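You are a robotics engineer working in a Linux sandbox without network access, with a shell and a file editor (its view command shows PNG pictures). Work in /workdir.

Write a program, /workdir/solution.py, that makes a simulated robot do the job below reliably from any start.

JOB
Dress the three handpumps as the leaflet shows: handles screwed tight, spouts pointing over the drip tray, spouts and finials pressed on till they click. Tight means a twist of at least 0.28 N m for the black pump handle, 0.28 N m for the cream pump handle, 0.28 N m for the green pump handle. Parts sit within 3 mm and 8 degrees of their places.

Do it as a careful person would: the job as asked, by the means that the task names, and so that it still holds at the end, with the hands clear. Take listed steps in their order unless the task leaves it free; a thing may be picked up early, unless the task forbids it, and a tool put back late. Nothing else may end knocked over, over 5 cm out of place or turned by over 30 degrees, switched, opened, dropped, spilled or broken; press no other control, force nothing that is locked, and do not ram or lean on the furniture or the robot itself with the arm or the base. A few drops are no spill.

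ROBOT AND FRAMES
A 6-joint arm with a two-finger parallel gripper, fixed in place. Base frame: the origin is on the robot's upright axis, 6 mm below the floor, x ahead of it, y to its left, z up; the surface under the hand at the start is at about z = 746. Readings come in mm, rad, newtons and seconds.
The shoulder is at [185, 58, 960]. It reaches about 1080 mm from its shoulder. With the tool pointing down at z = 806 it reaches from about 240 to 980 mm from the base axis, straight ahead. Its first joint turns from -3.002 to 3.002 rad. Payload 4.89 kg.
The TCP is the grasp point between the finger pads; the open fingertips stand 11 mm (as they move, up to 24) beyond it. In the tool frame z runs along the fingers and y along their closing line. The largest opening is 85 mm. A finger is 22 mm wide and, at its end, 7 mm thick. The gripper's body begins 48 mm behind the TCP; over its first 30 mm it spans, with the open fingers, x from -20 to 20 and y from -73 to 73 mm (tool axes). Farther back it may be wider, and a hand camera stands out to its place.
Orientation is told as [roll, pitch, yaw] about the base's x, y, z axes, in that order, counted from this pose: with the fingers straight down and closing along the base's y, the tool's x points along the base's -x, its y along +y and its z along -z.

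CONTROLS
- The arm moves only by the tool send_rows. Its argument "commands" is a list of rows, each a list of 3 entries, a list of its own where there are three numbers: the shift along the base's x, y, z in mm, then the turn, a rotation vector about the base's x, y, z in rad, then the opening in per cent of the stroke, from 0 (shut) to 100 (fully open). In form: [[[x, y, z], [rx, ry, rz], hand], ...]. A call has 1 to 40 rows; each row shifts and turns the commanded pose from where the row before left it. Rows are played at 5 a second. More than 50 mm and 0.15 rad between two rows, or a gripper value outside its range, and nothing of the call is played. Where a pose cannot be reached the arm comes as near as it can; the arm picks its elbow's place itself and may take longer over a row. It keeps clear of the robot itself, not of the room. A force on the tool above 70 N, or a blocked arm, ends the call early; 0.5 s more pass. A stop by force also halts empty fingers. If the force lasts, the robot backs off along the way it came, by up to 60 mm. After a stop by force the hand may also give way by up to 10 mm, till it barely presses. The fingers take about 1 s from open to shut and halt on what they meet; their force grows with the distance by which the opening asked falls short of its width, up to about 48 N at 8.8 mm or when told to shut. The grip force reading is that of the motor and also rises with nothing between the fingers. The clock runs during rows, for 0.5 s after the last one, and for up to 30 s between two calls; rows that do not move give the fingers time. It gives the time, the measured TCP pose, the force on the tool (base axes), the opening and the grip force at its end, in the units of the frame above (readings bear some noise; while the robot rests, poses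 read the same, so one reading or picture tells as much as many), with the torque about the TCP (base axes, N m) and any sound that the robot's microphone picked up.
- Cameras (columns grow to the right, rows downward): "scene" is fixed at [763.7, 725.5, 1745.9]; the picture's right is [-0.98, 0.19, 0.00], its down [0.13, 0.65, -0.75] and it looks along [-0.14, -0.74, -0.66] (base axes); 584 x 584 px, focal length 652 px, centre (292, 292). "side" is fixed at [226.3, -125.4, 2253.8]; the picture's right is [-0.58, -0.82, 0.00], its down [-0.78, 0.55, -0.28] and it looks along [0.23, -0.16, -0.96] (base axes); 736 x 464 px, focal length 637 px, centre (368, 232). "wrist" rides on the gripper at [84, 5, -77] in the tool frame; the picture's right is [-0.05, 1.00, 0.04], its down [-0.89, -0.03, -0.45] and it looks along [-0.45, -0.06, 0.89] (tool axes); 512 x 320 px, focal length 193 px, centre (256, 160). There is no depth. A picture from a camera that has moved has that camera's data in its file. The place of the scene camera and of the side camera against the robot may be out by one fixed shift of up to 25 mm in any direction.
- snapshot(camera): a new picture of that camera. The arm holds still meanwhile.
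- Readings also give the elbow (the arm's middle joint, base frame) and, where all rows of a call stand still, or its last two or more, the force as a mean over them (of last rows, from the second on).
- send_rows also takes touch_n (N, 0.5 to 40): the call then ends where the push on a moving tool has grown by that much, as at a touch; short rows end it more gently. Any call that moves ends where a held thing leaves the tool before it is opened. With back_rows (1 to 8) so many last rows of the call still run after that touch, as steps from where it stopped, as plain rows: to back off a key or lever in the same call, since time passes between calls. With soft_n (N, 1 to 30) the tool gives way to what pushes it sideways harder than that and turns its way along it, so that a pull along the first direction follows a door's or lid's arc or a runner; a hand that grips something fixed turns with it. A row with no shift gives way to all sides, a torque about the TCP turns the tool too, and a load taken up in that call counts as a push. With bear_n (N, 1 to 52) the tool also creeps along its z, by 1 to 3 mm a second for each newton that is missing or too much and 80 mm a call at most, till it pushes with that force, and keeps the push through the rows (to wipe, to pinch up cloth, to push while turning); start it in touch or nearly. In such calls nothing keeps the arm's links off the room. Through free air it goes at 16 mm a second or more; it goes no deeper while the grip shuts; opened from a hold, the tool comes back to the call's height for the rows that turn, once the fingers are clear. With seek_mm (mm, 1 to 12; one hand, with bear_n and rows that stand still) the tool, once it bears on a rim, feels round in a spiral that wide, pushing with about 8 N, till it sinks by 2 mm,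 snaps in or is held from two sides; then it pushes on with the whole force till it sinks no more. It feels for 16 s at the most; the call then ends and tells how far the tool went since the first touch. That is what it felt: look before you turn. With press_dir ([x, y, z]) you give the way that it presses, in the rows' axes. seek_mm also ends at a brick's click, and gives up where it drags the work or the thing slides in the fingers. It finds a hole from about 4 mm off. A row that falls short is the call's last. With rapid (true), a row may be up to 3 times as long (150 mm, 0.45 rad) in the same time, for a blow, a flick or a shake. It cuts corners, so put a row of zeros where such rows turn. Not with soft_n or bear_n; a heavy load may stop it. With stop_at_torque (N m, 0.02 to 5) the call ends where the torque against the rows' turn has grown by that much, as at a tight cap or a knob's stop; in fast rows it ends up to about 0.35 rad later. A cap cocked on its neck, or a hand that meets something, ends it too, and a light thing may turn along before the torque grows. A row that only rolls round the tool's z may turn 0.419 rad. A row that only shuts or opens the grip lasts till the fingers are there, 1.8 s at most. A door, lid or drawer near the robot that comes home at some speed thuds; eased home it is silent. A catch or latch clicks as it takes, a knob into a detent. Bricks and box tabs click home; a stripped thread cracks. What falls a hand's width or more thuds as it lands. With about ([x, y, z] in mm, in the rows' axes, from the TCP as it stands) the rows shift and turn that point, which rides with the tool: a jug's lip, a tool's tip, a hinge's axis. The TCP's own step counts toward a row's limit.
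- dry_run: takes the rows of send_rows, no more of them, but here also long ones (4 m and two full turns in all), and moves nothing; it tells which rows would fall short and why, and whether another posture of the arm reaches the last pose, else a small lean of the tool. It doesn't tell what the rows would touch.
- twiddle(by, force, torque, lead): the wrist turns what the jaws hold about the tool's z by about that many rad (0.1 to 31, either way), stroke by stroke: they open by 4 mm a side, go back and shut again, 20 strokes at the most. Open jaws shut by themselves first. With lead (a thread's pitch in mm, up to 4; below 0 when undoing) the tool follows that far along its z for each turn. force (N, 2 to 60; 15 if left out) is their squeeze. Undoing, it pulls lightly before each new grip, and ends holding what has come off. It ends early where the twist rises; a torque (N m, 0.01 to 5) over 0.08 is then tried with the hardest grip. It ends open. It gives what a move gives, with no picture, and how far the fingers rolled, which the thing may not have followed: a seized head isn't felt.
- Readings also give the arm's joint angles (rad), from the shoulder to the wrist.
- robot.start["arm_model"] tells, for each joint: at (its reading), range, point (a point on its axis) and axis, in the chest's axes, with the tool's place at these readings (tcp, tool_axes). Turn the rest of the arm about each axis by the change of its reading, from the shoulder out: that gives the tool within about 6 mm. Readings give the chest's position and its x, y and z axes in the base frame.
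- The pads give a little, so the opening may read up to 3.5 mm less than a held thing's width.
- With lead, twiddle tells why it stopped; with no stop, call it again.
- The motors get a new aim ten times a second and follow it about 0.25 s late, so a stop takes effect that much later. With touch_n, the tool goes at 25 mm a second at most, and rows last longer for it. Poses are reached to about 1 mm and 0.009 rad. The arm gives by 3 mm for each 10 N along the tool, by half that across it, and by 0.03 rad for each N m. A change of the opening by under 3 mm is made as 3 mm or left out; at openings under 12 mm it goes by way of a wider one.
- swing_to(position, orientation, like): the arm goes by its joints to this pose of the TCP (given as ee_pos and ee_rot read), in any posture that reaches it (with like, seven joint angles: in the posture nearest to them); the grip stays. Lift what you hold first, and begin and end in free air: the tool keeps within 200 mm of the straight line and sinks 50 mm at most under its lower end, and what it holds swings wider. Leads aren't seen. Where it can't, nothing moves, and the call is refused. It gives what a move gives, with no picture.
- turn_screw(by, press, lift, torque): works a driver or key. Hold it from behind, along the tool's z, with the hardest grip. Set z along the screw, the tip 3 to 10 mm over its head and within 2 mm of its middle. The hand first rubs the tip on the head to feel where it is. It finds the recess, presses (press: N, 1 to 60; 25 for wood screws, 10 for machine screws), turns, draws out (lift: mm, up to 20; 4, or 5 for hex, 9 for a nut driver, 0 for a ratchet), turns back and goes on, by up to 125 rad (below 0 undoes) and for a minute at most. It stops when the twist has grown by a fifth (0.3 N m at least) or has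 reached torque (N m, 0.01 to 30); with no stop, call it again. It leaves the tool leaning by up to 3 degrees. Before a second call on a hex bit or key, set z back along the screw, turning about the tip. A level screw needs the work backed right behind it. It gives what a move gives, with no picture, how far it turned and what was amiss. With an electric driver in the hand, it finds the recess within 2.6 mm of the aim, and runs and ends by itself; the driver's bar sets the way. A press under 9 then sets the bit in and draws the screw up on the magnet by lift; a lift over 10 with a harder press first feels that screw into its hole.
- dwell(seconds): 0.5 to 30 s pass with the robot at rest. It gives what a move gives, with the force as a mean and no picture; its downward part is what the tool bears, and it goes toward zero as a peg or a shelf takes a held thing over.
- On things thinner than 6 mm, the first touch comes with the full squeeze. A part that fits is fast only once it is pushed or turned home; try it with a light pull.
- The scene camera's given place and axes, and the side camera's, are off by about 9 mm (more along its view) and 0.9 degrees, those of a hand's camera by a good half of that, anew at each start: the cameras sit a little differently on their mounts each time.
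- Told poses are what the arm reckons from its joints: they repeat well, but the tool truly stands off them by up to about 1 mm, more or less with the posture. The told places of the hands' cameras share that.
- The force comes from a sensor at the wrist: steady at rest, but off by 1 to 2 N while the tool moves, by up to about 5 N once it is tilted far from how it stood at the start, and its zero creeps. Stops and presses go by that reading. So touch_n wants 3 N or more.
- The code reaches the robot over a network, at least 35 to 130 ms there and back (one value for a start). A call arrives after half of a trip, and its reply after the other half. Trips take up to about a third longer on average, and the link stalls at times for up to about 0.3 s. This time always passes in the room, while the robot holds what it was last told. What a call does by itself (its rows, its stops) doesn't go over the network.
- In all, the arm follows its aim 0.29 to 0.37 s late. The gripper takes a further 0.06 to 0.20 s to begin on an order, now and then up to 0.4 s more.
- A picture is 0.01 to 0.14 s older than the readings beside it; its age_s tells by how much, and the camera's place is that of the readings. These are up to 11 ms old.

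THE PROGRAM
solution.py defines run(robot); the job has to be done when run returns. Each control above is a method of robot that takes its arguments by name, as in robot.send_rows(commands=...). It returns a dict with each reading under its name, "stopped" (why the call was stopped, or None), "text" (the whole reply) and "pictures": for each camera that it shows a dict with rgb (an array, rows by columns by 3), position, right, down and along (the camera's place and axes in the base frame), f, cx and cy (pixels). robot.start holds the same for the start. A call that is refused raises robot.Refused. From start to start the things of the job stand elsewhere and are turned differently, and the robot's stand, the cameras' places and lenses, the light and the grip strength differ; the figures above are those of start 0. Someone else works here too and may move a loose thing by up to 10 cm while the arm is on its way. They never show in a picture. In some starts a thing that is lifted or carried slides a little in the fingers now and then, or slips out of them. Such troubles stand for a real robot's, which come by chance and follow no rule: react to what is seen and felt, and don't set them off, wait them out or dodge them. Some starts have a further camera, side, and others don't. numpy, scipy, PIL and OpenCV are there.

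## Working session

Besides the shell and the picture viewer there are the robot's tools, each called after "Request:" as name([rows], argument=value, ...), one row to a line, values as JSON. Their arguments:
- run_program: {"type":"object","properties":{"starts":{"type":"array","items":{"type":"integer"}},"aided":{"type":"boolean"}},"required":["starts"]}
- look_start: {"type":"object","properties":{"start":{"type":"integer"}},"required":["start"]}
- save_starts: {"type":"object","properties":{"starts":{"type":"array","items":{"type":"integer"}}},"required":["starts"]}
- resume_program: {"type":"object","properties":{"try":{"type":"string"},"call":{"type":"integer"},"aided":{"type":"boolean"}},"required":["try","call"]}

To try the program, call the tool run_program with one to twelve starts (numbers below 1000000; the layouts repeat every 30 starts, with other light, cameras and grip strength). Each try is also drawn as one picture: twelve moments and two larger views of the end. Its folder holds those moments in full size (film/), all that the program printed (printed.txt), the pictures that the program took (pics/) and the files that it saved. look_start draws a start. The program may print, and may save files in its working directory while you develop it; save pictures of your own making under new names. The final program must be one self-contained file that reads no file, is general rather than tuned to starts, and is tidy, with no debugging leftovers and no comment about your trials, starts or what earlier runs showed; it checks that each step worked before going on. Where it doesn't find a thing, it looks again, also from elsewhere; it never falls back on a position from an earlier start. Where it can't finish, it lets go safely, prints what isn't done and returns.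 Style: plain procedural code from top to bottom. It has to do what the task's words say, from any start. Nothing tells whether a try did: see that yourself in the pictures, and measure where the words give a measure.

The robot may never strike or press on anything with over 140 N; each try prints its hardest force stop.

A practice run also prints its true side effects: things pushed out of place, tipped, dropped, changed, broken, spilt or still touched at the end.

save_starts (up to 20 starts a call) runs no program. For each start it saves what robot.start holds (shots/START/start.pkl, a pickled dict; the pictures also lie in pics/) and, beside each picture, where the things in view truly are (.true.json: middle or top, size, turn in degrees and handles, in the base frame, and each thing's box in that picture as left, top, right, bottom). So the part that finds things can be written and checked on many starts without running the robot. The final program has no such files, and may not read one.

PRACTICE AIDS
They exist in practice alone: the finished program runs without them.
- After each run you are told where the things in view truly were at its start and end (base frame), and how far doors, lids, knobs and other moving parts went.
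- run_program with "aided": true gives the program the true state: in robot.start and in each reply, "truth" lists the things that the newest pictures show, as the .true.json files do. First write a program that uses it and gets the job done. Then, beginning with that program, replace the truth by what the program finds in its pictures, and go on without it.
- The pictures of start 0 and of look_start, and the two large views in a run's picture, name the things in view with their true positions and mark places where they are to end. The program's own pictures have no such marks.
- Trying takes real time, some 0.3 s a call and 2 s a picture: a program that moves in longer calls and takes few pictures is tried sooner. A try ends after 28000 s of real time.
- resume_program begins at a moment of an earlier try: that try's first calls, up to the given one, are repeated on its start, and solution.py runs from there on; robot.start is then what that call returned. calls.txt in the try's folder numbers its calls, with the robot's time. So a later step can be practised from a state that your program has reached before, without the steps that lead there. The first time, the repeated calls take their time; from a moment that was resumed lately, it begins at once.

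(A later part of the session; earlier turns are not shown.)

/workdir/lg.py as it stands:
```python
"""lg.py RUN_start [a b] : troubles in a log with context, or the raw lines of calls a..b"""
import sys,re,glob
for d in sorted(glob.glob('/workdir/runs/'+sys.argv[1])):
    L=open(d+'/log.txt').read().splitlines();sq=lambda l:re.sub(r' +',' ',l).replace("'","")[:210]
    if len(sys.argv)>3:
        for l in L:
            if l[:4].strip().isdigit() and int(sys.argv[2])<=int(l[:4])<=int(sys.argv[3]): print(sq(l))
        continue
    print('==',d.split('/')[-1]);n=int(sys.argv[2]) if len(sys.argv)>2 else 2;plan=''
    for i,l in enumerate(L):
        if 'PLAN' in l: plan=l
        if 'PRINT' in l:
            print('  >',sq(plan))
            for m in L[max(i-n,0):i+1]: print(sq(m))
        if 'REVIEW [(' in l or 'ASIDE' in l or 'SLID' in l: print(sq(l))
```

Request:
run_program(starts=[79,81,85,86,87,88,89,90], aided=true)

```text
start 79: the program ran to its end; ended at 1764 s after 749 calls; force stops 0; side effects: none; picture: runs/041_start79/film.png
truly, at the start (base frame, mm): drip tray middle [461.0, -328.0, 757.0], turned -144.0 degrees; drip grid middle [350.0, -592.0, 761.0], turned -43.0 degrees; pillar collar middle [456.0, -156.0, 754.0], turned -58.0 degrees; red pump clip middle [466.0, -812.0, 784.0], turned 62.0 degrees; handle ferrule middle [917.0, -350.0, 760.0], turned -108.0 degrees; pillar collar middle [603.0, -163.0, 754.0], turned -177.0 degrees; blue pump clip middle [214.0, -624.0, 784.0], turned -65.0 degrees; handle ferrule middle [674.0, -305.0, 760.0], turned -81.0 degrees; pillar collar middle [698.0, -525.0, 754.0], turned -23.0 degrees; yellow pump clip middle [147.0, -565.0, 784.0], turned 147.0 degrees; handle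 ferrule middle [511.0, -107.0, 760.0], turned -70.0 degrees; black pump handle middle [726.0, -357.0, 769.0], turned -169.0 degrees; brass finial middle [931.0, -297.0, 761.0], turned -130.0 degrees; swan neck spout middle [110.0, -709.0, 850.0], turned -134.0 degrees; cream pump handle middle [769.0, -402.0, 763.0], turned 11.0 degrees; brass finial middle [732.0, -171.0, 761.0], turned -10.0 degrees
truly, at the end (base frame, mm): drip tray middle [605.0, -515.0, 763.0], turned -133.0 degrees; drip grid middle [606.0, -516.0, 772.0], turned 47.0 degrees; pillar collar middle [590.0, -344.0, 785.0], turned -72.0 degrees; red pump clip middle [581.0, -334.0, 864.0], turned -133.0 degrees; handle ferrule middle [433.0, -513.0, 856.0], turned 99.0 degrees; pillar collar middle [512.0, -428.0, 785.0], turned 50.0 degrees; blue pump clip middle [502.0, -419.0, 864.0], turned -133.0 degrees; handle ferrule middle [512.0, -428.0, 856.0], turned -169.0 degrees; pillar collar middle [432.0, -513.0, 785.0], turned 9.0 degrees; yellow pump clip middle [423.0, -505.0, 864.0], turned -133.0 degrees; handle ferrule middle [590.0, -343.0, 856.0], turned 172.0 degrees; black pump handle middle [590.0, -343.0, 958.0], turned -15.0 degrees; brass finial middle [433.0, -513.0, 1050.0], turned 19.0 degrees; swan neck spout middle [656.0, -404.0, 868.0], turned -134.0 degrees; cream pump handle middle [511.0, -428.0, 958.0], turned -158.0 degrees; brass finial middle [511.0, -428.0, 1050.0], turned -143.0 degrees
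Trouble: the black handle is not where it was put.
Trouble: the finial is not where it was.
The three pumps are dressed.
plinth [ 511.8 -427.8  745.5] yaw -132.8 s 1.055 real 1749

start 81: the program ran to its end; ended at 1618 s after 684 calls; force stops 0; side effects: none; picture: runs/041_start81/film.png
truly, at the start (base frame, mm): drip tray middle [375.0, -245.0, 746.0], turned 57.0 degrees; drip grid middle [417.0, -522.0, 750.0], turned -39.0 degrees; pillar collar middle [583.0, -159.0, 743.0], turned -148.0 degrees; red pump clip middle [419.0, -622.0, 773.0], turned 22.0 degrees; handle ferrule middle [818.0, -334.0, 749.0], turned 76.0 degrees; pillar collar middle [541.0, -64.0, 743.0], turned 32.0 degrees; blue pump clip middle [219.0, -401.0, 773.0], turned -33.0 degrees; handle ferrule middle [612.0, 86.0, 749.0], turned -10.0 degrees; pillar collar middle [814.0, -187.0, 743.0], turned 75.0 degrees; yellow pump clip middle [287.0, -768.0, 773.0], turned -92.0 degrees; handle ferrule middle [588.0, -7.0, 749.0], turned -80.0 degrees; black pump handle middle [944.0, -39.0, 761.0], turned -66.0 degrees; brass finial middle [635.0, -98.0, 750.0], turned -12.0 degrees; swan neck spout middle [198.0, -593.0, 839.0], turned -126.0 degrees; cream pump handle middle [874.0, 37.0, 759.0], turned 133.0 degrees; brass finial middle [802.0, 115.0, 750.0], turned -100.0 degrees
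truly, at the end (base frame, mm): drip tray middle [651.0, -406.0, 752.0], turned 49.0 degrees; drip grid middle [650.0, -405.0, 761.0], turned 49.0 degrees; pillar collar middle [553.0, -321.0, 774.0], turned 140.0 degrees; red pump clip middle [621.0, -226.0, 853.0], turned -131.0 degrees; handle ferrule middle [477.0, -409.0, 845.0], turned -10.0 degrees; pillar collar middle [631.0, -233.0, 774.0], turned -24.0 degrees; blue pump clip middle [545.0, -313.0, 853.0], turned -131.0 degrees; handle ferrule middle [631.0, -234.0, 845.0], turned 160.0 degrees; pillar collar middle [477.0, -410.0, 774.0], turned 125.0 degrees; yellow pump clip middle [468.0, -401.0, 853.0], turned -131.0 degrees; handle ferrule middle [554.0, -321.0, 845.0], turned -32.0 degrees; black pump handle middle [630.0, -234.0, 947.0], turned 43.0 degrees; brass finial middle [554.0, -321.0, 1040.0], turned 142.0 degrees; swan neck spout middle [698.0, -293.0, 857.0], turned -131.0 degrees; cream pump handle middle [554.0, -321.0, 947.0], turned 132.0 degrees; brass finial middle [477.0, -409.0, 1040.0], turned 54.0 degrees
Trouble: the spout is not where it was.
The three pumps are dressed.
plinth [ 554.1 -320.8  735.2] yaw -131.1 s 1.060 real 1540

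start 85: the program ran to its end; ended at 1707 s after 718 calls; force stops 0; side effects: none; picture: runs/041_start85/film.png
truly, at the start (base frame, mm): drip tray middle [361.0, -677.0, 752.0], turned -42.0 degrees; drip grid middle [463.0, -396.0, 756.0], turned -129.0 degrees; pillar collar middle [629.0, -253.0, 749.0], turned -137.0 degrees; red pump clip middle [439.0, -872.0, 778.0], turned 72.0 degrees; handle ferrule middle [557.0, -123.0, 755.0], turned 57.0 degrees; pillar collar middle [406.0, -310.0, 749.0], turned -54.0 degrees; blue pump clip middle [349.0, -397.0, 778.0], turned 30.0 degrees; handle ferrule middle [754.0, -394.0, 755.0], turned -43.0 degrees; pillar collar middle [885.0, -352.0, 749.0], turned 13.0 degrees; yellow pump clip middle [188.0, -847.0, 778.0], turned 24.0 degrees; handle ferrule middle [669.0, -63.0, 755.0], turned -78.0 degrees; black pump handle middle [657.0, -213.0, 758.0], turned -121.0 degrees; brass finial middle [814.0, -28.0, 756.0], turned 56.0 degrees; swan neck spout middle [175.0, -656.0, 839.0], turned -135.0 degrees; cream pump handle middle [864.0, -468.0, 758.0], turned -140.0 degrees; brass finial middle [814.0, -312.0, 756.0], turned -65.0 degrees
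truly, at the end (base frame, mm): drip tray middle [626.0, -565.0, 758.0], turned 45.0 degrees; drip grid middle [625.0, -564.0, 766.0], turned -135.0 degrees; pillar collar middle [542.0, -480.0, 779.0], turned 88.0 degrees; red pump clip middle [610.0, -396.0, 851.0], turned -134.0 degrees; handle ferrule middle [619.0, -404.0, 844.0], turned 100.0 degrees; pillar collar middle [619.0, -404.0, 779.0], turned -114.0 degrees; blue pump clip middle [534.0, -472.0, 851.0], turned -136.0 degrees; handle ferrule middle [543.0, -481.0, 844.0], turned 108.0 degrees; pillar collar middle [465.0, -556.0, 779.0], turned 27.0 degrees; yellow pump clip middle [458.0, -548.0, 851.0], turned -135.0 degrees; handle ferrule middle [466.0, -556.0, 844.0], turned -109.0 degrees; black pump handle middle [619.0, -404.0, 939.0], turned -8.0 degrees; brass finial middle [619.0, -404.0, 1024.0], turned -79.0 degrees; swan neck spout middle [677.0, -463.0, 855.0], turned -135.0 degrees; cream pump handle middle [542.0, -480.0, 939.0], turned -157.0 degrees; brass finial middle [466.0, -556.0, 1024.0], turned 85.0 degrees
Trouble: the spout is not where it was.
Trouble: the finial is not where it was.
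The three pumps are dressed.
plinth [ 542.1 -480.   741.1] yaw -135.2 s 0.981 real 1664

start 86: the program ran to its end; ended at 2229 s after 902 calls; force stops 0; side effects: none; picture: runs/041_start86/film.png
truly, at the start (base frame, mm): drip tray middle [386.0, -320.0, 742.0], turned -103.0 degrees; drip grid middle [428.0, -599.0, 746.0], turned -25.0 degrees; pillar collar middle [512.0, -146.0, 739.0], turned -35.0 degrees; red pump clip middle [76.0, -610.0, 768.0], turned -26.0 degrees; handle ferrule middle [762.0, -413.0, 745.0], turned -18.0 degrees; pillar collar middle [683.0, -198.0, 739.0], turned -129.0 degrees; blue pump clip middle [189.0, -439.0, 768.0], turned 143.0 degrees; handle ferrule middle [827.0, -326.0, 745.0], turned 138.0 degrees; pillar collar middle [896.0, -24.0, 739.0], turned 103.0 degrees; yellow pump clip middle [307.0, -911.0, 768.0], turned -76.0 degrees; handle ferrule middle [979.0, -65.0, 745.0], turned 52.0 degrees; black pump handle middle [562.0, -213.0, 747.0], turned -88.0 degrees; brass finial middle [815.0, -205.0, 745.0], turned 175.0 degrees; swan neck spout middle [263.0, -607.0, 830.0], turned -143.0 degrees; cream pump handle middle [671.0, -191.0, 762.0], turned 23.0 degrees; brass finial middle [504.0, -69.0, 745.0], turned -137.0 degrees
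truly, at the end (base frame, mm): drip tray middle [611.0, -470.0, 748.0], turned -129.0 degrees; drip grid middle [611.0, -469.0, 756.0], turned 51.0 degrees; pillar collar middle [587.0, -308.0, 769.0], turned -30.0 degrees; red pump clip middle [578.0, -300.0, 842.0], turned -129.0 degrees; handle ferrule middle [517.0, -392.0, 835.0], turned -88.0 degrees; pillar collar middle [448.0, -478.0, 769.0], turned -4.0 degrees; blue pump clip middle [508.0, -385.0, 842.0], turned -130.0 degrees; handle ferrule middle [587.0, -307.0, 835.0], turned -36.0 degrees; pillar collar middle [517.0, -393.0, 769.0], turned -11.0 degrees; yellow pump clip middle [438.0, -470.0, 842.0], turned -129.0 degrees; handle ferrule middle [447.0, -477.0, 835.0], turned -130.0 degrees; black pump handle middle [587.0, -308.0, 931.0], turned 126.0 degrees; brass finial middle [448.0, -477.0, 1018.0], turned -31.0 degrees; swan neck spout middle [652.0, -361.0, 846.0], turned -130.0 degrees; cream pump handle middle [517.0, -393.0, 931.0], turned 125.0 degrees; brass finial middle [587.0, -308.0, 1018.0], turned 19.0 degrees
Trouble: no such part lies where the hand can take it.
Trouble: the green handle is not where it was.
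Trouble: the cream handle slipped out of the fingers.
The three pumps are dressed.
plinth [ 517.  -392.6  731.1] yaw -129.4 s 0.998 real 2011

start 87: the program ran to its end; ended at 1403 s after 533 calls; force stops 0; side effects: none; picture: runs/041_start87/film.png
truly, at the start (base frame, mm): drip tray middle [455.0, -358.0, 756.0], turned 14.0 degrees; drip grid middle [413.0, -654.0, 759.0], turned -46.0 degrees; pillar collar middle [566.0, -185.0, 753.0], turned 104.0 degrees; red pump clip middle [288.0, -671.0, 781.0], turned 139.0 degrees; handle ferrule middle [518.0, -446.0, 759.0], turned 162.0 degrees; pillar collar middle [721.0, -281.0, 753.0], turned -139.0 degrees; blue pump clip middle [230.0, -527.0, 781.0], turned -140.0 degrees; handle ferrule middle [831.0, -138.0, 759.0], turned -4.0 degrees; pillar collar middle [608.0, -255.0, 753.0], turned 134.0 degrees; yellow pump clip middle [365.0, -806.0, 781.0], turned 38.0 degrees; handle ferrule middle [893.0, -515.0, 759.0], turned 98.0 degrees; black pump handle middle [830.0, -265.0, 761.0], turned -140.0 degrees; brass finial middle [803.0, -394.0, 759.0], turned 121.0 degrees; swan neck spout middle [147.0, -704.0, 840.0], turned -155.0 degrees; cream pump handle middle [675.0, -156.0, 761.0], turned -164.0 degrees; brass finial middle [818.0, -490.0, 759.0], turned -159.0 degrees
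truly, at the end (base frame, mm): drip tray middle [644.0, -566.0, 761.0], turned -139.0 degrees; drip grid middle [645.0, -565.0, 769.0], turned -139.0 degrees; pillar collar middle [569.0, -476.0, 782.0], turned 70.0 degrees; red pump clip middle [641.0, -399.0, 852.0], turned -140.0 degrees; handle ferrule middle [518.0, -446.0, 759.0], turned 162.0 degrees; pillar collar middle [649.0, -408.0, 782.0], turned 7.0 degrees; blue pump clip middle [561.0, -468.0, 852.0], turned -139.0 degrees; handle ferrule middle [831.0, -138.0, 759.0], turned -4.0 degrees; pillar collar middle [489.0, -546.0, 782.0], turned 144.0 degrees; yellow pump clip middle [365.0, -806.0, 781.0], turned 38.0 degrees; handle ferrule middle [210.0, -610.0, 759.0], turned 113.0 degrees; black pump handle middle [830.0, -265.0, 761.0], turned -140.0 degrees; brass finial middle [803.0, -394.0, 759.0], turned 121.0 degrees; swan neck spout middle [702.0, -470.0, 856.0], turned -139.0 degrees; cream pump handle middle [675.0, -156.0, 761.0], turned -164.0 degrees; brass finial middle [405.0, -475.0, 759.0], turned 126.0 degrees
Trouble: the plinth was not found.
Trouble: the ferrule is not where it was.
Trouble: the finial is not where it was.
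Trouble: no such part lies where the hand can take it.
Trouble: no such part lies where the hand can take it.
Trouble: no such part lies where the hand can take it.
Trouble: no such part lies where the hand can take it.
Trouble: no such part lies where the hand can take it.
Trouble: no such part lies where the hand can take it.
Trouble: no such part lies where the hand can take it.
Trouble: no such part lies where the hand can take it.
Trouble: no such part lies where the hand can take it.
Trouble: no such part lies where the hand can take it.
Trouble: no such part lies where the hand can take it.
Trouble: no such part lies where the hand can take it.
Trouble: no such part lies where the hand can take it.
Trouble: no such part lies where the hand can take it.
Not done: yellow clip, ferrule, ferrule, ferrule, black handle, cream handle, green handle, finial, finial, finial.
plinth [ 568.8 -476.4  745.2] yaw -139.3 s 0.960 real 1357

start 88: the program ran to its end; ended at 1904 s after 799 calls; force stops 0; side effects: none; picture: runs/041_start88/film.png
truly, at the start (base frame, mm): drip tray middle [450.0, -259.0, 752.0], turned -144.0 degrees; drip grid middle [386.0, -518.0, 756.0], turned 145.0 degrees; pillar collar middle [957.0, -10.0, 749.0], turned 178.0 degrees; red pump clip middle [541.0, -632.0, 777.0], turned -100.0 degrees; handle ferrule middle [638.0, -173.0, 755.0], turned 159.0 degrees; pillar collar middle [792.0, -282.0, 749.0], turned 97.0 degrees; blue pump clip middle [321.0, -757.0, 777.0], turned -176.0 degrees; handle ferrule middle [681.0, 11.0, 755.0], turned 130.0 degrees; pillar collar middle [632.0, -95.0, 749.0], turned -102.0 degrees; yellow pump clip middle [265.0, -356.0, 777.0], turned -11.0 degrees; handle ferrule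 middle [725.0, -240.0, 755.0], turned -160.0 degrees; black pump handle middle [703.0, -172.0, 757.0], turned -59.0 degrees; brass finial middle [739.0, 100.0, 756.0], turned 144.0 degrees; swan neck spout middle [207.0, -508.0, 835.0], turned -124.0 degrees; cream pump handle middle [938.0, -252.0, 762.0], turned 10.0 degrees; brass finial middle [435.0, -158.0, 756.0], turned -158.0 degrees
truly, at the end (base frame, mm): drip tray middle [634.0, -436.0, 758.0], turned -136.0 degrees; drip grid middle [632.0, -436.0, 765.0], turned -136.0 degrees; pillar collar middle [480.0, -427.0, 778.0], turned 43.0 degrees; red pump clip middle [619.0, -275.0, 847.0], turned -136.0 degrees; handle ferrule middle [480.0, -426.0, 840.0], turned -23.0 degrees; pillar collar middle [554.0, -356.0, 778.0], turned 141.0 degrees; blue pump clip middle [546.0, -347.0, 847.0], turned -136.0 degrees; handle ferrule middle [554.0, -355.0, 840.0], turned 129.0 degrees; pillar collar middle [628.0, -283.0, 778.0], turned 43.0 degrees; yellow pump clip middle [472.0, -419.0, 847.0], turned -136.0 degrees; handle ferrule middle [627.0, -283.0, 840.0], turned -38.0 degrees; black pump handle middle [627.0, -284.0, 930.0], turned -92.0 degrees; brass finial middle [627.0, -284.0, 1012.0], turned -67.0 degrees; swan neck spout middle [683.0, -340.0, 851.0], turned -136.0 degrees; cream pump handle middle [554.0, -355.0, 930.0], turned 99.0 degrees; brass finial middle [554.0, -355.0, 1012.0], turned -12.0 degrees
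Trouble: the tray slipped out of the fingers.
Trouble: the yellow clip is not where it was.
Trouble: the yellow clip slipped out of the fingers.
Trouble: the yellow clip did not go into its seat.
The three pumps are dressed.
plinth [ 553.6 -355.   742.1] yaw -135.9 s 0.936 real 1832

start 89: the program ran to its end; ended at 1519 s after 681 calls; force stops 0; side effects: none; picture: runs/041_start89/film.png
truly, at the start (base frame, mm): drip tray middle [600.0, 303.0, 760.0], turned -136.0 degrees; drip grid middle [352.0, 352.0, 764.0], turned 112.0 degrees; pillar collar middle [119.0, 550.0, 757.0], turned -115.0 degrees; red pump clip middle [772.0, 138.0, 786.0], turned 71.0 degrees; handle ferrule middle [323.0, 908.0, 763.0], turned 21.0 degrees; pillar collar middle [301.0, 683.0, 757.0], turned 66.0 degrees; blue pump clip middle [813.0, 390.0, 786.0], turned -39.0 degrees; handle ferrule middle [191.0, 551.0, 763.0], turned -168.0 degrees; pillar collar middle [142.0, 650.0, 757.0], turned -143.0 degrees; yellow pump clip middle [530.0, 119.0, 786.0], turned 153.0 degrees; handle ferrule middle [368.0, 845.0, 763.0], turned -82.0 degrees; black pump handle middle [221.0, 784.0, 765.0], turned 120.0 degrees; brass finial middle [292.0, 636.0, 763.0], turned -121.0 degrees; swan neck spout middle [633.0, 119.0, 848.0], turned -45.0 degrees; cream pump handle middle [321.0, 782.0, 765.0], turned -58.0 degrees; brass finial middle [344.0, 717.0, 763.0], turned 86.0 degrees
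truly, at the end (base frame, mm): drip tray middle [488.0, 571.0, 766.0], turned 137.0 degrees; drip grid middle [488.0, 572.0, 774.0], turned 137.0 degrees; pillar collar middle [119.0, 550.0, 757.0], turned -115.0 degrees; red pump clip middle [772.0, 138.0, 786.0], turned 71.0 degrees; handle ferrule middle [323.0, 908.0, 763.0], turned 21.0 degrees; pillar collar middle [301.0, 683.0, 757.0], turned 66.0 degrees; blue pump clip middle [813.0, 390.0, 786.0], turned -39.0 degrees; handle ferrule middle [191.0, 551.0, 763.0], turned -168.0 degrees; pillar collar middle [142.0, 650.0, 757.0], turned -143.0 degrees; yellow pump clip middle [530.0, 119.0, 786.0], turned 153.0 degrees; handle ferrule middle [368.0, 845.0, 763.0], turned -82.0 degrees; black pump handle middle [221.0, 784.0, 765.0], turned 120.0 degrees; brass finial middle [292.0, 636.0, 763.0], turned -121.0 degrees; swan neck spout middle [348.0, 629.0, 785.0], turned -106.0 degrees; cream pump handle middle [321.0, 782.0, 765.0], turned -58.0 degrees; brass finial middle [344.0, 722.0, 763.0], turned 83.0 degrees
Trouble: the grid slipped out of the fingers.
Trouble: the spout did not go into its seat.
Trouble: the spout did not go into its seat.
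Trouble: the spout did not go into its seat.
Trouble: the spout did not go into its seat.
Trouble: the spout did not go into its seat.
Trouble: the spout did not go into its seat.
Trouble: the spout did not go into its seat.
Trouble: the spout did not go into its seat.
Trouble: the spout did not go into its seat.
Trouble: the spout did not go into its seat.
Trouble: the spout did not go into its seat.
Trouble: the spout did not go into its seat.
Trouble: the spout did not go into its seat.
Trouble: the spout did not go into its seat.
Trouble: the spout did not go into its seat.
Not done: spout, spout, spout, collar, collar, collar, red clip, blue clip, yellow clip, ferrule, ferrule, ferrule, black handle, cream handle, green handle, finial, finial, finial.
plinth [404.  483.3 748.4] yaw -43.3 s 1.002 real 1522

start 90: the program ran to its end; ended at 1715 s after 727 calls; force stops 0; side effects: none; picture: runs/041_start90/film.png
truly, at the start (base frame, mm): drip tray middle [467.0, -302.0, 756.0], turned 40.0 degrees; drip grid middle [457.0, -592.0, 760.0], turned -41.0 degrees; pillar collar middle [632.0, -90.0, 753.0], turned -122.0 degrees; red pump clip middle [231.0, -382.0, 781.0], turned 67.0 degrees; handle ferrule middle [663.0, 51.0, 759.0], turned 114.0 degrees; pillar collar middle [521.0, -86.0, 753.0], turned -132.0 degrees; blue pump clip middle [184.0, -548.0, 781.0], turned -94.0 degrees; handle ferrule middle [830.0, -344.0, 759.0], turned -92.0 degrees; pillar collar middle [1009.0, -314.0, 753.0], turned -149.0 degrees; yellow pump clip middle [337.0, -672.0, 781.0], turned 63.0 degrees; handle ferrule middle [756.0, -274.0, 759.0], turned -44.0 degrees; black pump handle middle [657.0, -147.0, 761.0], turned -41.0 degrees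; brass finial middle [315.0, -320.0, 760.0], turned -8.0 degrees; swan neck spout middle [164.0, -645.0, 840.0], turned -127.0 degrees; cream pump handle middle [663.0, 20.0, 761.0], turned 89.0 degrees; brass finial middle [805.0, -232.0, 760.0], turned 100.0 degrees
truly, at the end (base frame, mm): drip tray middle [626.0, -449.0, 762.0], turned -130.0 degrees; drip grid middle [624.0, -449.0, 770.0], turned 50.0 degrees; pillar collar middle [538.0, -374.0, 782.0], turned 30.0 degrees; red pump clip middle [596.0, -287.0, 852.0], turned -131.0 degrees; handle ferrule middle [470.0, -455.0, 846.0], turned 150.0 degrees; pillar collar middle [604.0, -294.0, 782.0], turned -100.0 degrees; blue pump clip middle [528.0, -368.0, 852.0], turned -129.0 degrees; handle ferrule middle [604.0, -294.0, 846.0], turned -132.0 degrees; pillar collar middle [470.0, -454.0, 782.0], turned 170.0 degrees; yellow pump clip middle [460.0, -447.0, 852.0], turned -130.0 degrees; handle ferrule middle [536.0, -374.0, 846.0], turned 97.0 degrees; black pump handle middle [604.0, -294.0, 938.0], turned -77.0 degrees; brass finial middle [604.0, -294.0, 1021.0], turned 133.0 degrees; swan neck spout middle [666.0, -346.0, 856.0], turned -130.0 degrees; cream pump handle middle [537.0, -374.0, 938.0], turned -92.0 degrees; brass finial middle [469.0, -454.0, 1021.0], turned -109.0 degrees
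Trouble: the green handle is not where it was.
The three pumps are dressed.
plinth [ 536.2 -374.2  745.9] yaw -130.1 s 0.954 real 1728
```

```bash
cd /workdir; grep -h LEVEL runs/041_*/log.txt | awk '{printf "%s %s %s | ", $4,$5,$6} NR%4==0{print ""}'; grep -E "PLAN|PRINT|REVIEW|FILL" runs/041_start87/log.txt | cut -c1-330 | head -70
```

```text
tray 2.3 0 | tray 2.1 0 | grid 0.9 0 | grid 0.6 0 | 
tray 1.8 0 | tray 1.7 0 | grid 0.2 0 | grid 0.5 0 | 
tray 2.3 0 | tray 2.2 0 | grid 0.9 0 | grid 1.2 0 | 
tray 2.2 0 | tray 2.1 0 | grid 0.8 0 | grid 0.8 0 | 
tray 1.9 0 | tray 2.2 0 | grid 0.8 0 | grid 1.0 0 | 
tray 2.0 0 | tray 1.7 0 | grid 0.8 0 | grid 0.6 0 | 
tray 2.3 0 | tray 2.3 0 | grid 1.1 0 | grid 0.8 0 | 
tray 1.9 0 | tray 2.3 0 | grid 0.8 0 | grid 0.8 0 | 
  24   50.8 PRINT Trouble: the plinth was not found.
  59  191.2 FILL tray (0, 121.1, 6)
  59  191.2 PLAN finial ASIDE c1 12/12 hold (0, 0, 8) open 42/40 r 903 cpu 17
  84  260.4 REVIEW []
  84  260.4 PLAN ferrule ASIDE c3 24/24 hold (0, 0, 14) open 43/41 r 972 cpu 12
  88  283.9 PRINT Trouble: the ferrule is not where it was.
  97  301.8 REVIEW [('ferrule', [951.0, -518.0, 759.0], 0.51)]
  97  301.8 PLAN ferrule ASIDE c7 33/33 hold (0, 0, 14) open 43/41 r 1021 cpu 5
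 122  364.8 REVIEW []
 122  364.8 PLAN tray seat c0 0/0 hold (0, -28, 14) open 20/18 r 511 cpu 2
 165  464.6 FILL grid (0, 121.1, 10.3)
 165  464.6 PLAN grid seat c3 0/0 hold (-55, 0, 23) open 30/28 r 794 cpu 0
 200  537.5 FILL spout (-110, 55, 31.3)
 200  537.5 PLAN spout seat c6 24/26 hold (0, 0, 38) open 28/26 r 679 cpu 18
 234  612.7 FILL spout (0, 55, 31.3)
 234  612.7 PLAN spout seat c6 24/25 hold (0, 0, 38) open 28/26 r 780 cpu 12
 268  681.8 FILL spout (110, 55, 31.3)
 268  681.8 PLAN spout seat c6 24/25 hold (0, 0, 38) open 28/26 r 882 cpu 3
 271  692.9 PRINT Trouble: the finial is not where it was.
 309  781.3 REVIEW [('finial', [380.0, -836.0, 761.0], 0.4)]
 309  781.3 PLAN spout seat c9 24/26 hold (0, 0, 38) open 28/26 r 882 cpu 7
 342  848.7 FILL collar (-110, 0, 29.8)
 342  848.7 PLAN collar seat c5 33/33 hold (0, 0, 5) open 70/68 r 721 cpu 19
 363  913.0 FILL collar (0, 0, 29.8)
 363  913.0 PLAN collar seat c5 33/33 hold (0, 0, 5) open 70/68 r 536 cpu 12
 384  965.3 FILL collar (110, 0, 29.8)
 384  965.3 PLAN collar seat c5 33-/33- hold (0, 0, 5) open 70/68 r 604 cpu 6
 405 1015.2 FILL red clip (-110, 0, 74.7)
 405 1015.2 PLAN red clip seat c0 0/0 hold (0, -35.5, 52) open 21/19 r 698 cpu 0
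 427 1059.7 FILL blue clip (0, 0, 74.7)
 427 1059.7 PLAN blue clip seat c0 0/0 hold (0, -35.5, 52) open 21/19 r 533 cpu 0
 447 1096.6 FILL yellow clip (110, 0, 74.7)
 447 1096.6 PLAN False
 447 1096.6 PRINT Trouble: no such part lies where the hand can take it.
 454 1115.0 REVIEW []
 454 1115.0 PLAN False
 454 1115.0 PRINT Trouble: no such part lies where the hand can take it.
 460 1136.4 REVIEW []
 460 1136.4 PLAN False
 460 1136.4 PRINT Trouble: no such part lies where the hand can take it.
 466 1158.0 REVIEW []
 466 1158.0 PLAN False
 466 1158.0 PRINT Trouble: no such part lies where the hand can take it.
 472 1179.3 REVIEW []
 472 1179.3 PLAN False
 472 1179.3 PRINT Trouble: no such part lies where the hand can take it.
 478 1200.9 REVIEW []
 478 1200.9 PLAN False
 478 1200.9 PRINT Trouble: no such part lies where the hand can take it.
 484 1222.8 REVIEW []
 484 1222.8 PLAN False
 484 1222.8 PRINT Trouble: no such part lies where the hand can take it.
 490 1244.4 REVIEW []
 490 1244.4 PLAN False
 490 1244.4 PRINT Trouble: no such part lies where the hand can take it.
 496 1265.5 REVIEW []
 496 1265.5 PLAN False
 496 1265.5 PRINT Trouble: no such part lies where the hand can take it.
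 502 1287.4 REVIEW []
 502 1287.4 PLAN False
 502 1287.4 PRINT Trouble: no such part lies where the hand can take it.
 508 1309.3 REVIEW []
 508 1309.3 PLAN False
 508 1309.3 PRINT Trouble: no such part lies where the hand can take it.
 514 1331.3 REVIEW []
 514 1331.3 PLAN False
 514 1331.3 PRINT Trouble: no such part lies where the hand can take it.
 520 1353.4 REVIEW []
 520 1353.4 PLAN False
 520 1353.4 PRINT Trouble: no such part lies where the hand can take it.
```

```bash
cd /workdir && grep -E "PLAN|PRINT|REVIEW|FILL|INSERTED|SLID|WALLS|inhand" runs/041_start89/log.txt | cut -c1-220 | head -60
```

```text
  35  104.2 FILL tray (0, 121.1, 6)
  35  104.2 PLAN tray seat c0 0/0 hold (0, -28, 14) open 20/18 r 612 cpu 19
  49  160.0 SLID tray [-0.1 -0.1  8.9] TRUE-est(tool) [-0.6 -0.8 -2.7] tilt 0/1 yaw -1
  49  160.0 inhand tray moved(tool) [-0.1 -0.1  8.9] [-0.  0. -0.] edge 0.78 paint 0.91 TRUE-est(tool) [-0.6 -0.8 -2.7] tilt 0/1 yaw -1
  52  163.6 inhand tray moved(tool) [0. 0. 0.] [0. 0. 0.] edge 0.76 paint 0.85 TRUE-est(tool) [-0.7 -0.1 -2.1] tilt 1/0 yaw -0
  54  167.9 inhand tray moved(tool) [0. 0. 0.] [0. 0. 0.] edge 0.84 paint 0.88 TRUE-est(tool) [-0.5 -0.3 -2.9] tilt 1/0 yaw -1
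  63  182.9 WALLS tray [-1.   0.1]
  64  184.0 INSERTED tray [ 0.3 -0.5 -1.5] [-0.3 -0.1 -0. ]
  79  218.8 FILL grid (0, 121.1, 10.3)
  79  218.8 PLAN grid seat c2 0/0 hold (-55, 0, 23) open 30/28 r 434 cpu 0
  90  239.3 PRINT Trouble: the grid slipped out of the fingers.
  98  256.2 REVIEW [('grid', [354.0, 347.0, 763.0], 0.76)]
  98  256.2 PLAN grid seat c2 0/0 hold (55, 0, 23) open 30/28 r 483 cpu 0
 109  279.8 inhand grid moved(tool) [0. 0. 0.] [0. 0. 0.] edge 0.78 paint 0.94 TRUE-est(tool) [ 0.  -0.  -0.2] tilt 0/0 yaw -0
 113  285.5 inhand grid moved(tool) [ 0. -0. -0.] [-0. -0.  0.] edge 0.69 paint 0.93 TRUE-est(tool) [-0.   0.3 -0.6] tilt 0/0 yaw -0
 115  289.7 INSERTED grid [-0.1  0.2 -0.4] [-0.2  0.1  0.4]
 130  321.5 FILL spout (-110, 55, 31.3)
 130  321.5 PLAN spout seat c9 24/26 hold (0, 0, 38) open 28/26 r 558 cpu 24
 147  378.6 inhand spout moved(tool) [0. 0. 0.] [0. 0. 0.] edge 0.30 paint 0.81 TRUE-est(tool) [ 6.9 -0.6 22. ] tilt 4/0 yaw -3
 149  380.8 inhand spout moved(tool) [0. 0. 0.] [0. 0. 0.] edge 0.51 paint 0.68 TRUE-est(tool) [ 7.2 -1.4 21.3] tilt 4/0 yaw -2
 159  415.5 inhand spout moved(tool) [0. 0. 0.] [0. 0. 0.] edge 0.55 paint 0.69 TRUE-est(tool) [ 7.1 -1.4 19.8] tilt 2/0 yaw -2
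 168  441.8 inhand spout moved(tool) [ 0.  0. -0.] [-0.  0. -0.] edge 0.57 paint 0.69 TRUE-est(tool) [ 7.  -0.8 19.2] tilt 1/0 yaw -1
 175  482.7 INSERTED spout [ 0.9 -0.6 32.3] [ 1.4 -0.1 -2.3]
 175  482.7 PRINT Trouble: the spout did not go into its seat.
 178  489.5 inhand spout moved(tool) [-0. -0. -0.] [-0. -0.  0.] edge 0.37 paint 0.74 TRUE-est(tool) [ 6.9 -0.8 20.6] tilt 3/1 yaw -0
 180  493.0 inhand spout moved(tool) [-0.  0.  0.] [0. 0. 0.] edge 0.37 paint 0.49 TRUE-est(tool) [ 6.5 -0.3 20. ] tilt 2/0 yaw -0
 189  535.1 inhand spout moved(tool) [ 0. -0. -0.] [ 0. -0.  0.] edge 0.38 paint 0.55 TRUE-est(tool) [ 5.3  0.9 17.5] tilt 3/2 yaw 1
 198  561.9 SLID spout [ 4.1  0.  -5.8] TRUE-est(tool) [ 1.5  0.1 22.9] tilt 1/7 yaw 2
 198  561.9 inhand spout moved(tool) [ 4.1  0.  -5.8] [-0.  -7.5  0. ] edge 0.41 paint 0.47 TRUE-est(tool) [ 1.5  0.1 22.9] tilt 1/7 yaw 2
 205  592.5 INSERTED spout [-1.  -3.  33.3] [2.2 2.2 0.2]
 205  592.5 PRINT Trouble: the spout did not go into its seat.
 208  597.3 SLID spout [-4.1 -0.   5.8] TRUE-est(tool) [6.5 0.1 9.1] tilt 4/8 yaw -1
 208  597.3 inhand spout moved(tool) [-4.1 -0.   5.8] [ 0.   7.5 -0. ] edge 0.36 paint 0.71 TRUE-est(tool) [6.5 0.1 9.1] tilt 4/8 yaw -1
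 211  601.8 inhand spout moved(tool) [ 0.  0. -0.] [-0. -0. -0.] edge 0.36 paint 0.71 TRUE-est(tool) [ 6.2 -0.   9.8] tilt 4/0 yaw -1
 213  605.1 inhand spout moved(tool) [ 0.  0. -0.] [ 0. -0.  0.] edge 0.32 paint 0.54 TRUE-est(tool) [ 6.7  0.1 10.1] tilt 4/0 yaw -1
 224  638.5 SLID spout [8.9 0.  1.2] TRUE-est(tool) [-3.7 -0.4 11.2] tilt 1/9 yaw -1
 224  638.5 inhand spout moved(tool) [8.9 0.  1.2] [ 0. -9. -0.] edge 0.41 paint 0.57 TRUE-est(tool) [-3.7 -0.4 11.2] tilt 1/9 yaw -1
 234  666.9 inhand spout moved(tool) [0. 0. 0.] [0. 0. 0.] edge 0.44 paint 0.80 TRUE-est(tool) [-3.9 -0.2 12.9] tilt 12/0 yaw -1
 245  706.5 WALLS spout []
 246  708.9 INSERTED spout [13.8 -4.2 34.4] [-1.6 -3.7  0.1]
 246  708.9 PRINT Trouble: the spout did not go into its seat.
 249  716.0 SLID spout [-8.9 -0.  -1.2] TRUE-est(tool) [ 3.7 -0.2 18.1] tilt 18/9 yaw -0
 249  716.0 inhand spout moved(tool) [-8.9 -0.  -1.2] [-0.  9.  0.] edge 0.35 paint 0.83 TRUE-est(tool) [ 3.7 -0.2 18.1] tilt 18/9 yaw -0
 251  722.6 inhand spout moved(tool) [ 0. -0. -0.] [ 0. -0.  0.] edge 0.34 paint 0.76 TRUE-est(tool) [ 3.8  0.1 18.1] tilt 8/0 yaw -1
 253  725.8 inhand spout moved(tool) [-0.  0.  0.] [-0. -0.  0.] edge 0.30 paint 0.71 TRUE-est(tool) [ 3.8  0.2 18.5] tilt 9/0 yaw 0
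 262  757.1 inhand spout moved(tool) [-0. -0.  0.] [-0. -0. -0.] edge 0.27 paint 0.73 TRUE-est(tool) [ 2.5 -0.  21. ] tilt 14/1 yaw -0
 271  780.7 WALLS spout []
 274  784.1 SLID spout [-1.2 -0.  13. ] TRUE-est(tool) [ 3.6 -0.  11.6] tilt 18/9 yaw 1
 274  784.1 inhand spout moved(tool) [-1.2 -0.  13. ] [ 0.  9. -0.] edge 0.34 paint 0.75 TRUE-est(tool) [ 3.6 -0.  11.6] tilt 18/9 yaw 1
 287  823.2 WALLS spout []
 288  825.5 INSERTED spout [  9.5 -11.1  35.1] [-1.7 -2.1  0.3]
 288  825.5 PRINT Trouble: the spout did not go into its seat.
 291  830.0 inhand spout moved(tool) [0. 0. 0.] [0. 0. 0.] edge 0.34 paint 0.81 TRUE-est(tool) [ 4.7  0.8 16.8] tilt 17/0 yaw 1
 294  833.7 inhand spout moved(tool) [0. 0. 0.] [0. 0. 0.] edge 0.33 paint 0.92 TRUE-est(tool) [ 4.7 -0.1 16.5] tilt 17/0 yaw 1
 305  868.6 WALLS spout []
 308  872.5 SLID spout [  1.2   0.  -13. ] TRUE-est(tool) [ 4.2 -0.1 33.7] tilt 22/9 yaw 0
 308  872.5 inhand spout moved(tool) [  1.2   0.  -13. ] [-0. -9.  0.] edge 0.30 paint 0.89 TRUE-est(tool) [ 4.2 -0.1 33.7] tilt 22/9 yaw 0
 319  891.8 WALLS spout []
 324  897.6 inhand spout moved(tool) [0. 0. 0.] [ 0. -0.  0.] edge 0.29 paint 0.71 TRUE-est(tool) [ 4.4  0.1 33.2] tilt 31/0 yaw 0
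 333  914.0 WALLS spout []
```

View /workdir/runs/041_start89/film.png

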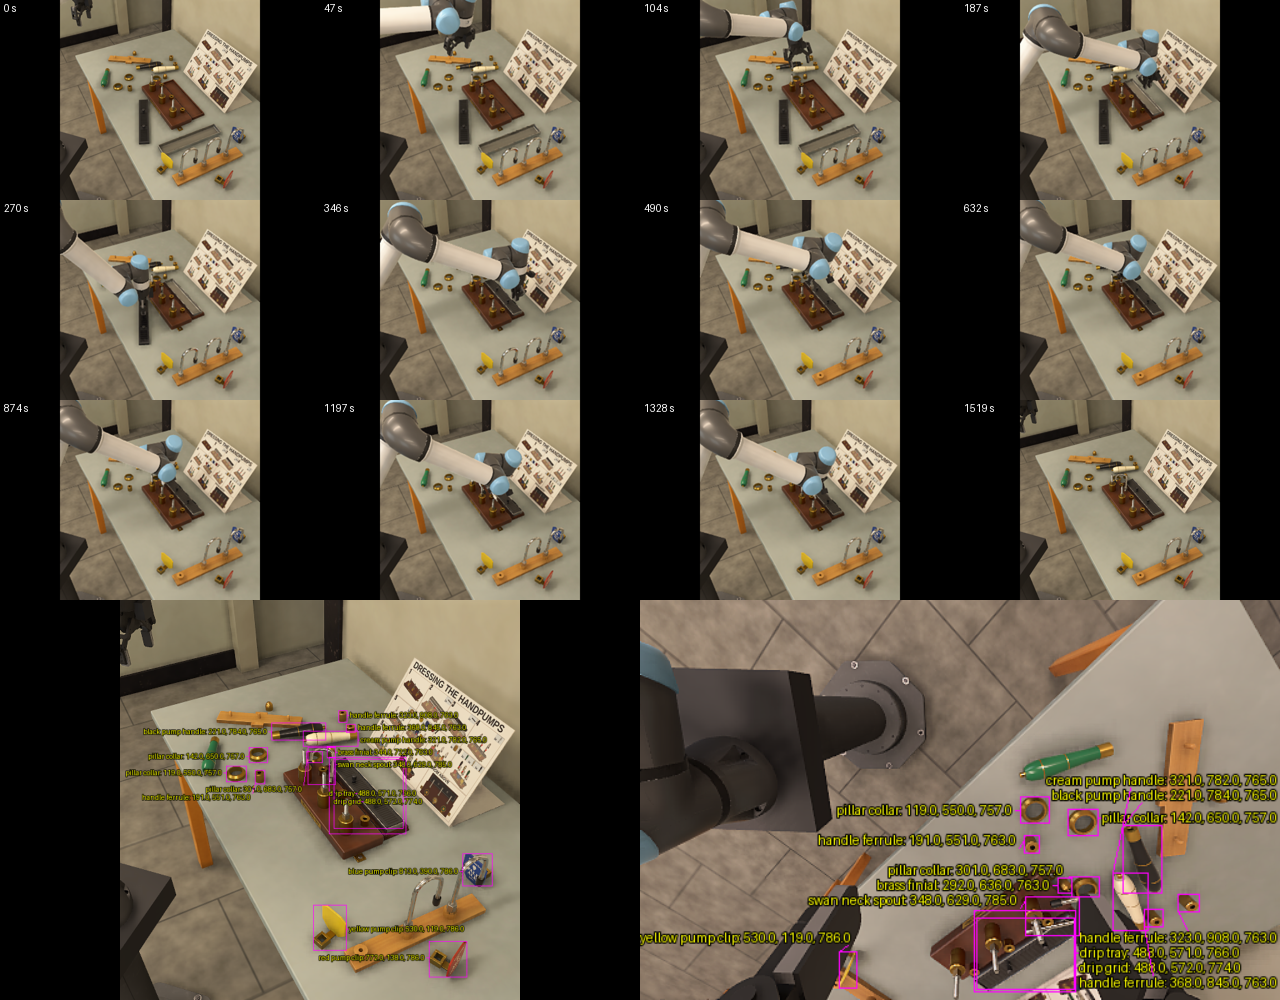

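```bash
cd /workdir && python3 lg.py 041_start89 130 160 | cut -c1-260; cat sv.py
```

```text
 130 321.5 . (6, array([ 0., 0., 45.])) p [571.0, 493.1, 843.8] F [0.3, -0.2, -0.4] T [0.03, 0.04, -0.01] w 18.5 
 130 321.5 FILL spout (-110, 55, 31.3)
 130 321.5 PLAN spout seat c9 24/26 hold (0, 0, 38) open 28/26 r 558 cpu 24
 131 346.3 . (1, array([ 0. , 0. , 18.9])) p [570.8, 493.0, 862.2] F [0.6, -0.3, -0.5] T [0.05, 0.1, -0.01] w 18.5 
 132 353.4 . (31, array([ 26.4, -411.7, 109.4])) p [597.4, 80.9, 972.4] F [1.2, 1.8, 1.6] T [-0.27, 0.23, -0.01] w 28.3 
 133 353.4 check spout moved(tool) [0.4 0.1 0.7] [0.7 0.1 0.6] edge 0.64 paint 0.87 TRUE-est(tool) [-0.3 0.3 -1.6] tilt 2/2 yaw -0
 134 360.6 . (32, array([ 12.4, 14.5, -144.4])) {touch_n: 6} p [611.0, 95.9, 828.1] F [0.8, 1.8, 1.4] T [-0.25, 0.19, -0.05] w 28.3 
 135 361.7 . (2, array([-1.3, -0.5, -0.1])) {touch_n: 6} p [609.9, 95.4, 828.0] F [0.9, 1.9, 1.2] T [-0.24, 0.19, -0.03] w 28.3 
 136 361.7 check spout moved(tool) [0.1 0.2 0.1] [ 0.3 -0. -0.3] edge 0.80 paint 0.72 TRUE-est(tool) [-0.4 0.1 -1.8] tilt 2/2 yaw -0
 137 362.9 . (2, array([-0.1, -0. , -0.2])) {touch_n: 6} p [610.1, 95.6, 827.3] F [0.9, 1.0, 1.2] T [-0.13, 0.18, 0.0] w 28.3 
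 138 364.0 . twiddle {seconds: 0.5} p [610.1, 95.6, 827.3] F [0.8, 1.2, 1.4] T [-0.17, 0.18, -0.01] w 28.3 
 139 365.7 . (2, array([0., 0., 0.])) p [609.8, 95.6, 827.5] F [1.2, 0.9, 1.5] T [-0.17, 0.16, -0.02] w 9.9 
 140 366.8 . (2, array([-1.2, -1.5, -0.1])) {touch_n: 8} p [608.3, 94.2, 827.6] F [1.6, 1.4, 1.4] T [-0.24, 0.21, -0.02] w 9.9 
 141 368.7 . (6, array([ 0., 0., 21.])) p [608.1, 94.3, 848.6] F [1.0, 1.5, 0.1] T [-0.2, 0.2, -0.04] w 9.9 
 142 370.2 . (4, array([ 0., 0., 13.])) p [608.5, 94.4, 861.3] F [1.1, 2.0, -0.4] T [-0.25, 0.19, -0.05] w 9.9 
 143 371.2 . twiddle {seconds: 0.5} p [608.5, 94.4, 861.2] F [1.2, 2.1, -0.4] T [-0.25, 0.2, -0.06] w 9.9 
 143 371.2 WEIGHT 1.80
 145 372.4 . (2, array([ 0. , 0. , 41.4])) p [608.2, 94.3, 902.8] F [1.1, 1.7, 0.7] T [-0.25, 0.24, -0.04] w 9.9 
 146 378.6 . (27, array([-249.1, 502.3, -0. ])) p [358.9, 596.2, 902.9] F [1.4, 1.7, 0.3] T [-0.22, 0.27, -0.01] w 9.9 
 147 378.6 inhand spout moved(tool) [0. 0. 0.] [0. 0. 0.] edge 0.30 paint 0.81 TRUE-est(tool) [ 6.9 -0.6 22. ] tilt 4/0 yaw -3
 148 380.8 . (8, array([ 0.5, 0.5, -34.9])) {touch_n: 5} p [359.7, 597.1, 880.5] F [0.8, 1.8, 0.3] T [-0.22, 0.18, -0.04] w 9.9 stopped in row 7: the force on the tool changed by as much as was asked; th 
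 149 380.8 inhand spout moved(tool) [0. 0. 0.] [0. 0. 0.] edge 0.51 paint 0.68 TRUE-est(tool) [ 7.2 -1.4 21.3] tilt 4/0 yaw -2
 150 382.5 . (4, array([ -0.3, -0.4, -12.5])) {touch_n: 5} p [359.6, 596.8, 868.2] F [2.2, 4.6, 1.4] T [-0.15, 0.14, -0.04] w 9.9 
 151 383.6 . (15, array([ 0. , 0. , -33.3])) {touch_n: 4} p [359.7, 597.1, 867.1] F [1.4, 2.5, 2.3] T [-0.22, 0.21, -0.02] w 9.9 stopped in row 3: the force on the tool changed by as much as was asked; th 
 152 392.0 . (5, array([0., 0., 0.])) {bear_n: 8, seek_mm: 3, press_dir: [0, 0, -1]} p [360.1, 594.0, 866.9] F [0.6, 3.4, 1.4] T [-0.25, 0.28, -0.04] w 9.9 stopped in row 5: it sank and bears again, or is held 
 153 393.1 . (14, array([ 0., 0., -32.])) {touch_n: 4} p [359.9, 594.2, 866.8] F [1.0, 2.7, 1.5] T [-0.27, 0.24, -0.04] w 9.9 stopped in row 3: the force on the tool changed by as much as was asked; th 
 154 410.4 . (5, array([0., 0., 0.])) {bear_n: 8, seek_mm: 5, press_dir: [0, 0, -1]} p [358.7, 596.5, 866.4] F [3.1, 3.1, 10.1] T [-0.13, 0.0, -0.04] w 9.9 
 155 411.6 . (14, array([ 0. , 0. , -31.5])) {touch_n: 4} p [358.7, 596.4, 866.5] F [3.7, 3.2, 3.5] T [-0.16, 0.02, -0.03] w 9.9 stopped in row 3: the force on the tool changed by as much as was asked; th 
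 156 413.1 . (4, array([ 0. , 0. , 11.4])) p [357.8, 596.2, 876.8] F [3.0, 3.0, -0.9] T [-0.2, 0.03, -0.07] w 9.9 
 157 414.4 . (3, array([ 0.7, 0.3, -9.9])) {touch_n: 5} p [358.8, 597.1, 868.2] F [3.9, 2.9, 1.9] T [-0.28, 0.03, -0.04] w 9.9 
 158 415.5 . (2, array([ 0.6, -0.4, -0.2])) {touch_n: 6} p [359.2, 596.4, 868.2] F [4.1, 4.0, 0.7] T [-0.22, -0.02, -0.04] w 9.9 
 159 415.5 inhand spout moved(tool) [0. 0. 0.] [0. 0. 0.] edge 0.55 paint 0.69 TRUE-est(tool) [ 7.1 -1.4 19.8] tilt 2/0 yaw -2
 160 416.8 . (2, array([ 0.2, 0.3, -0.2])) {touch_n: 5} p [359.1, 596.4, 866.9] F [1.1, 1.8, 0.5] T [-0.24, 0.2, -0.04] w 9.9 
"""sv.py RUN zoom cols n.. : overlays of the shots nearest to these call numbers"""
from off import *
import os
os.system('rm -f v/a.png');ims=[]
for n in sys.argv[4:]:
    n=min(open_run(sys.argv[1]),key=lambda m:abs(m-int(n)-.1))
    v,t,T=shot(sys.argv[1],n);z=float(sys.argv[2]);ims.append(overlay(v,WORLD['things'],z));cv2.putText(ims[-1],str(n),(5,15),0,.5,(255,255,0))
show(ims,int(sys.argv[3]))
```

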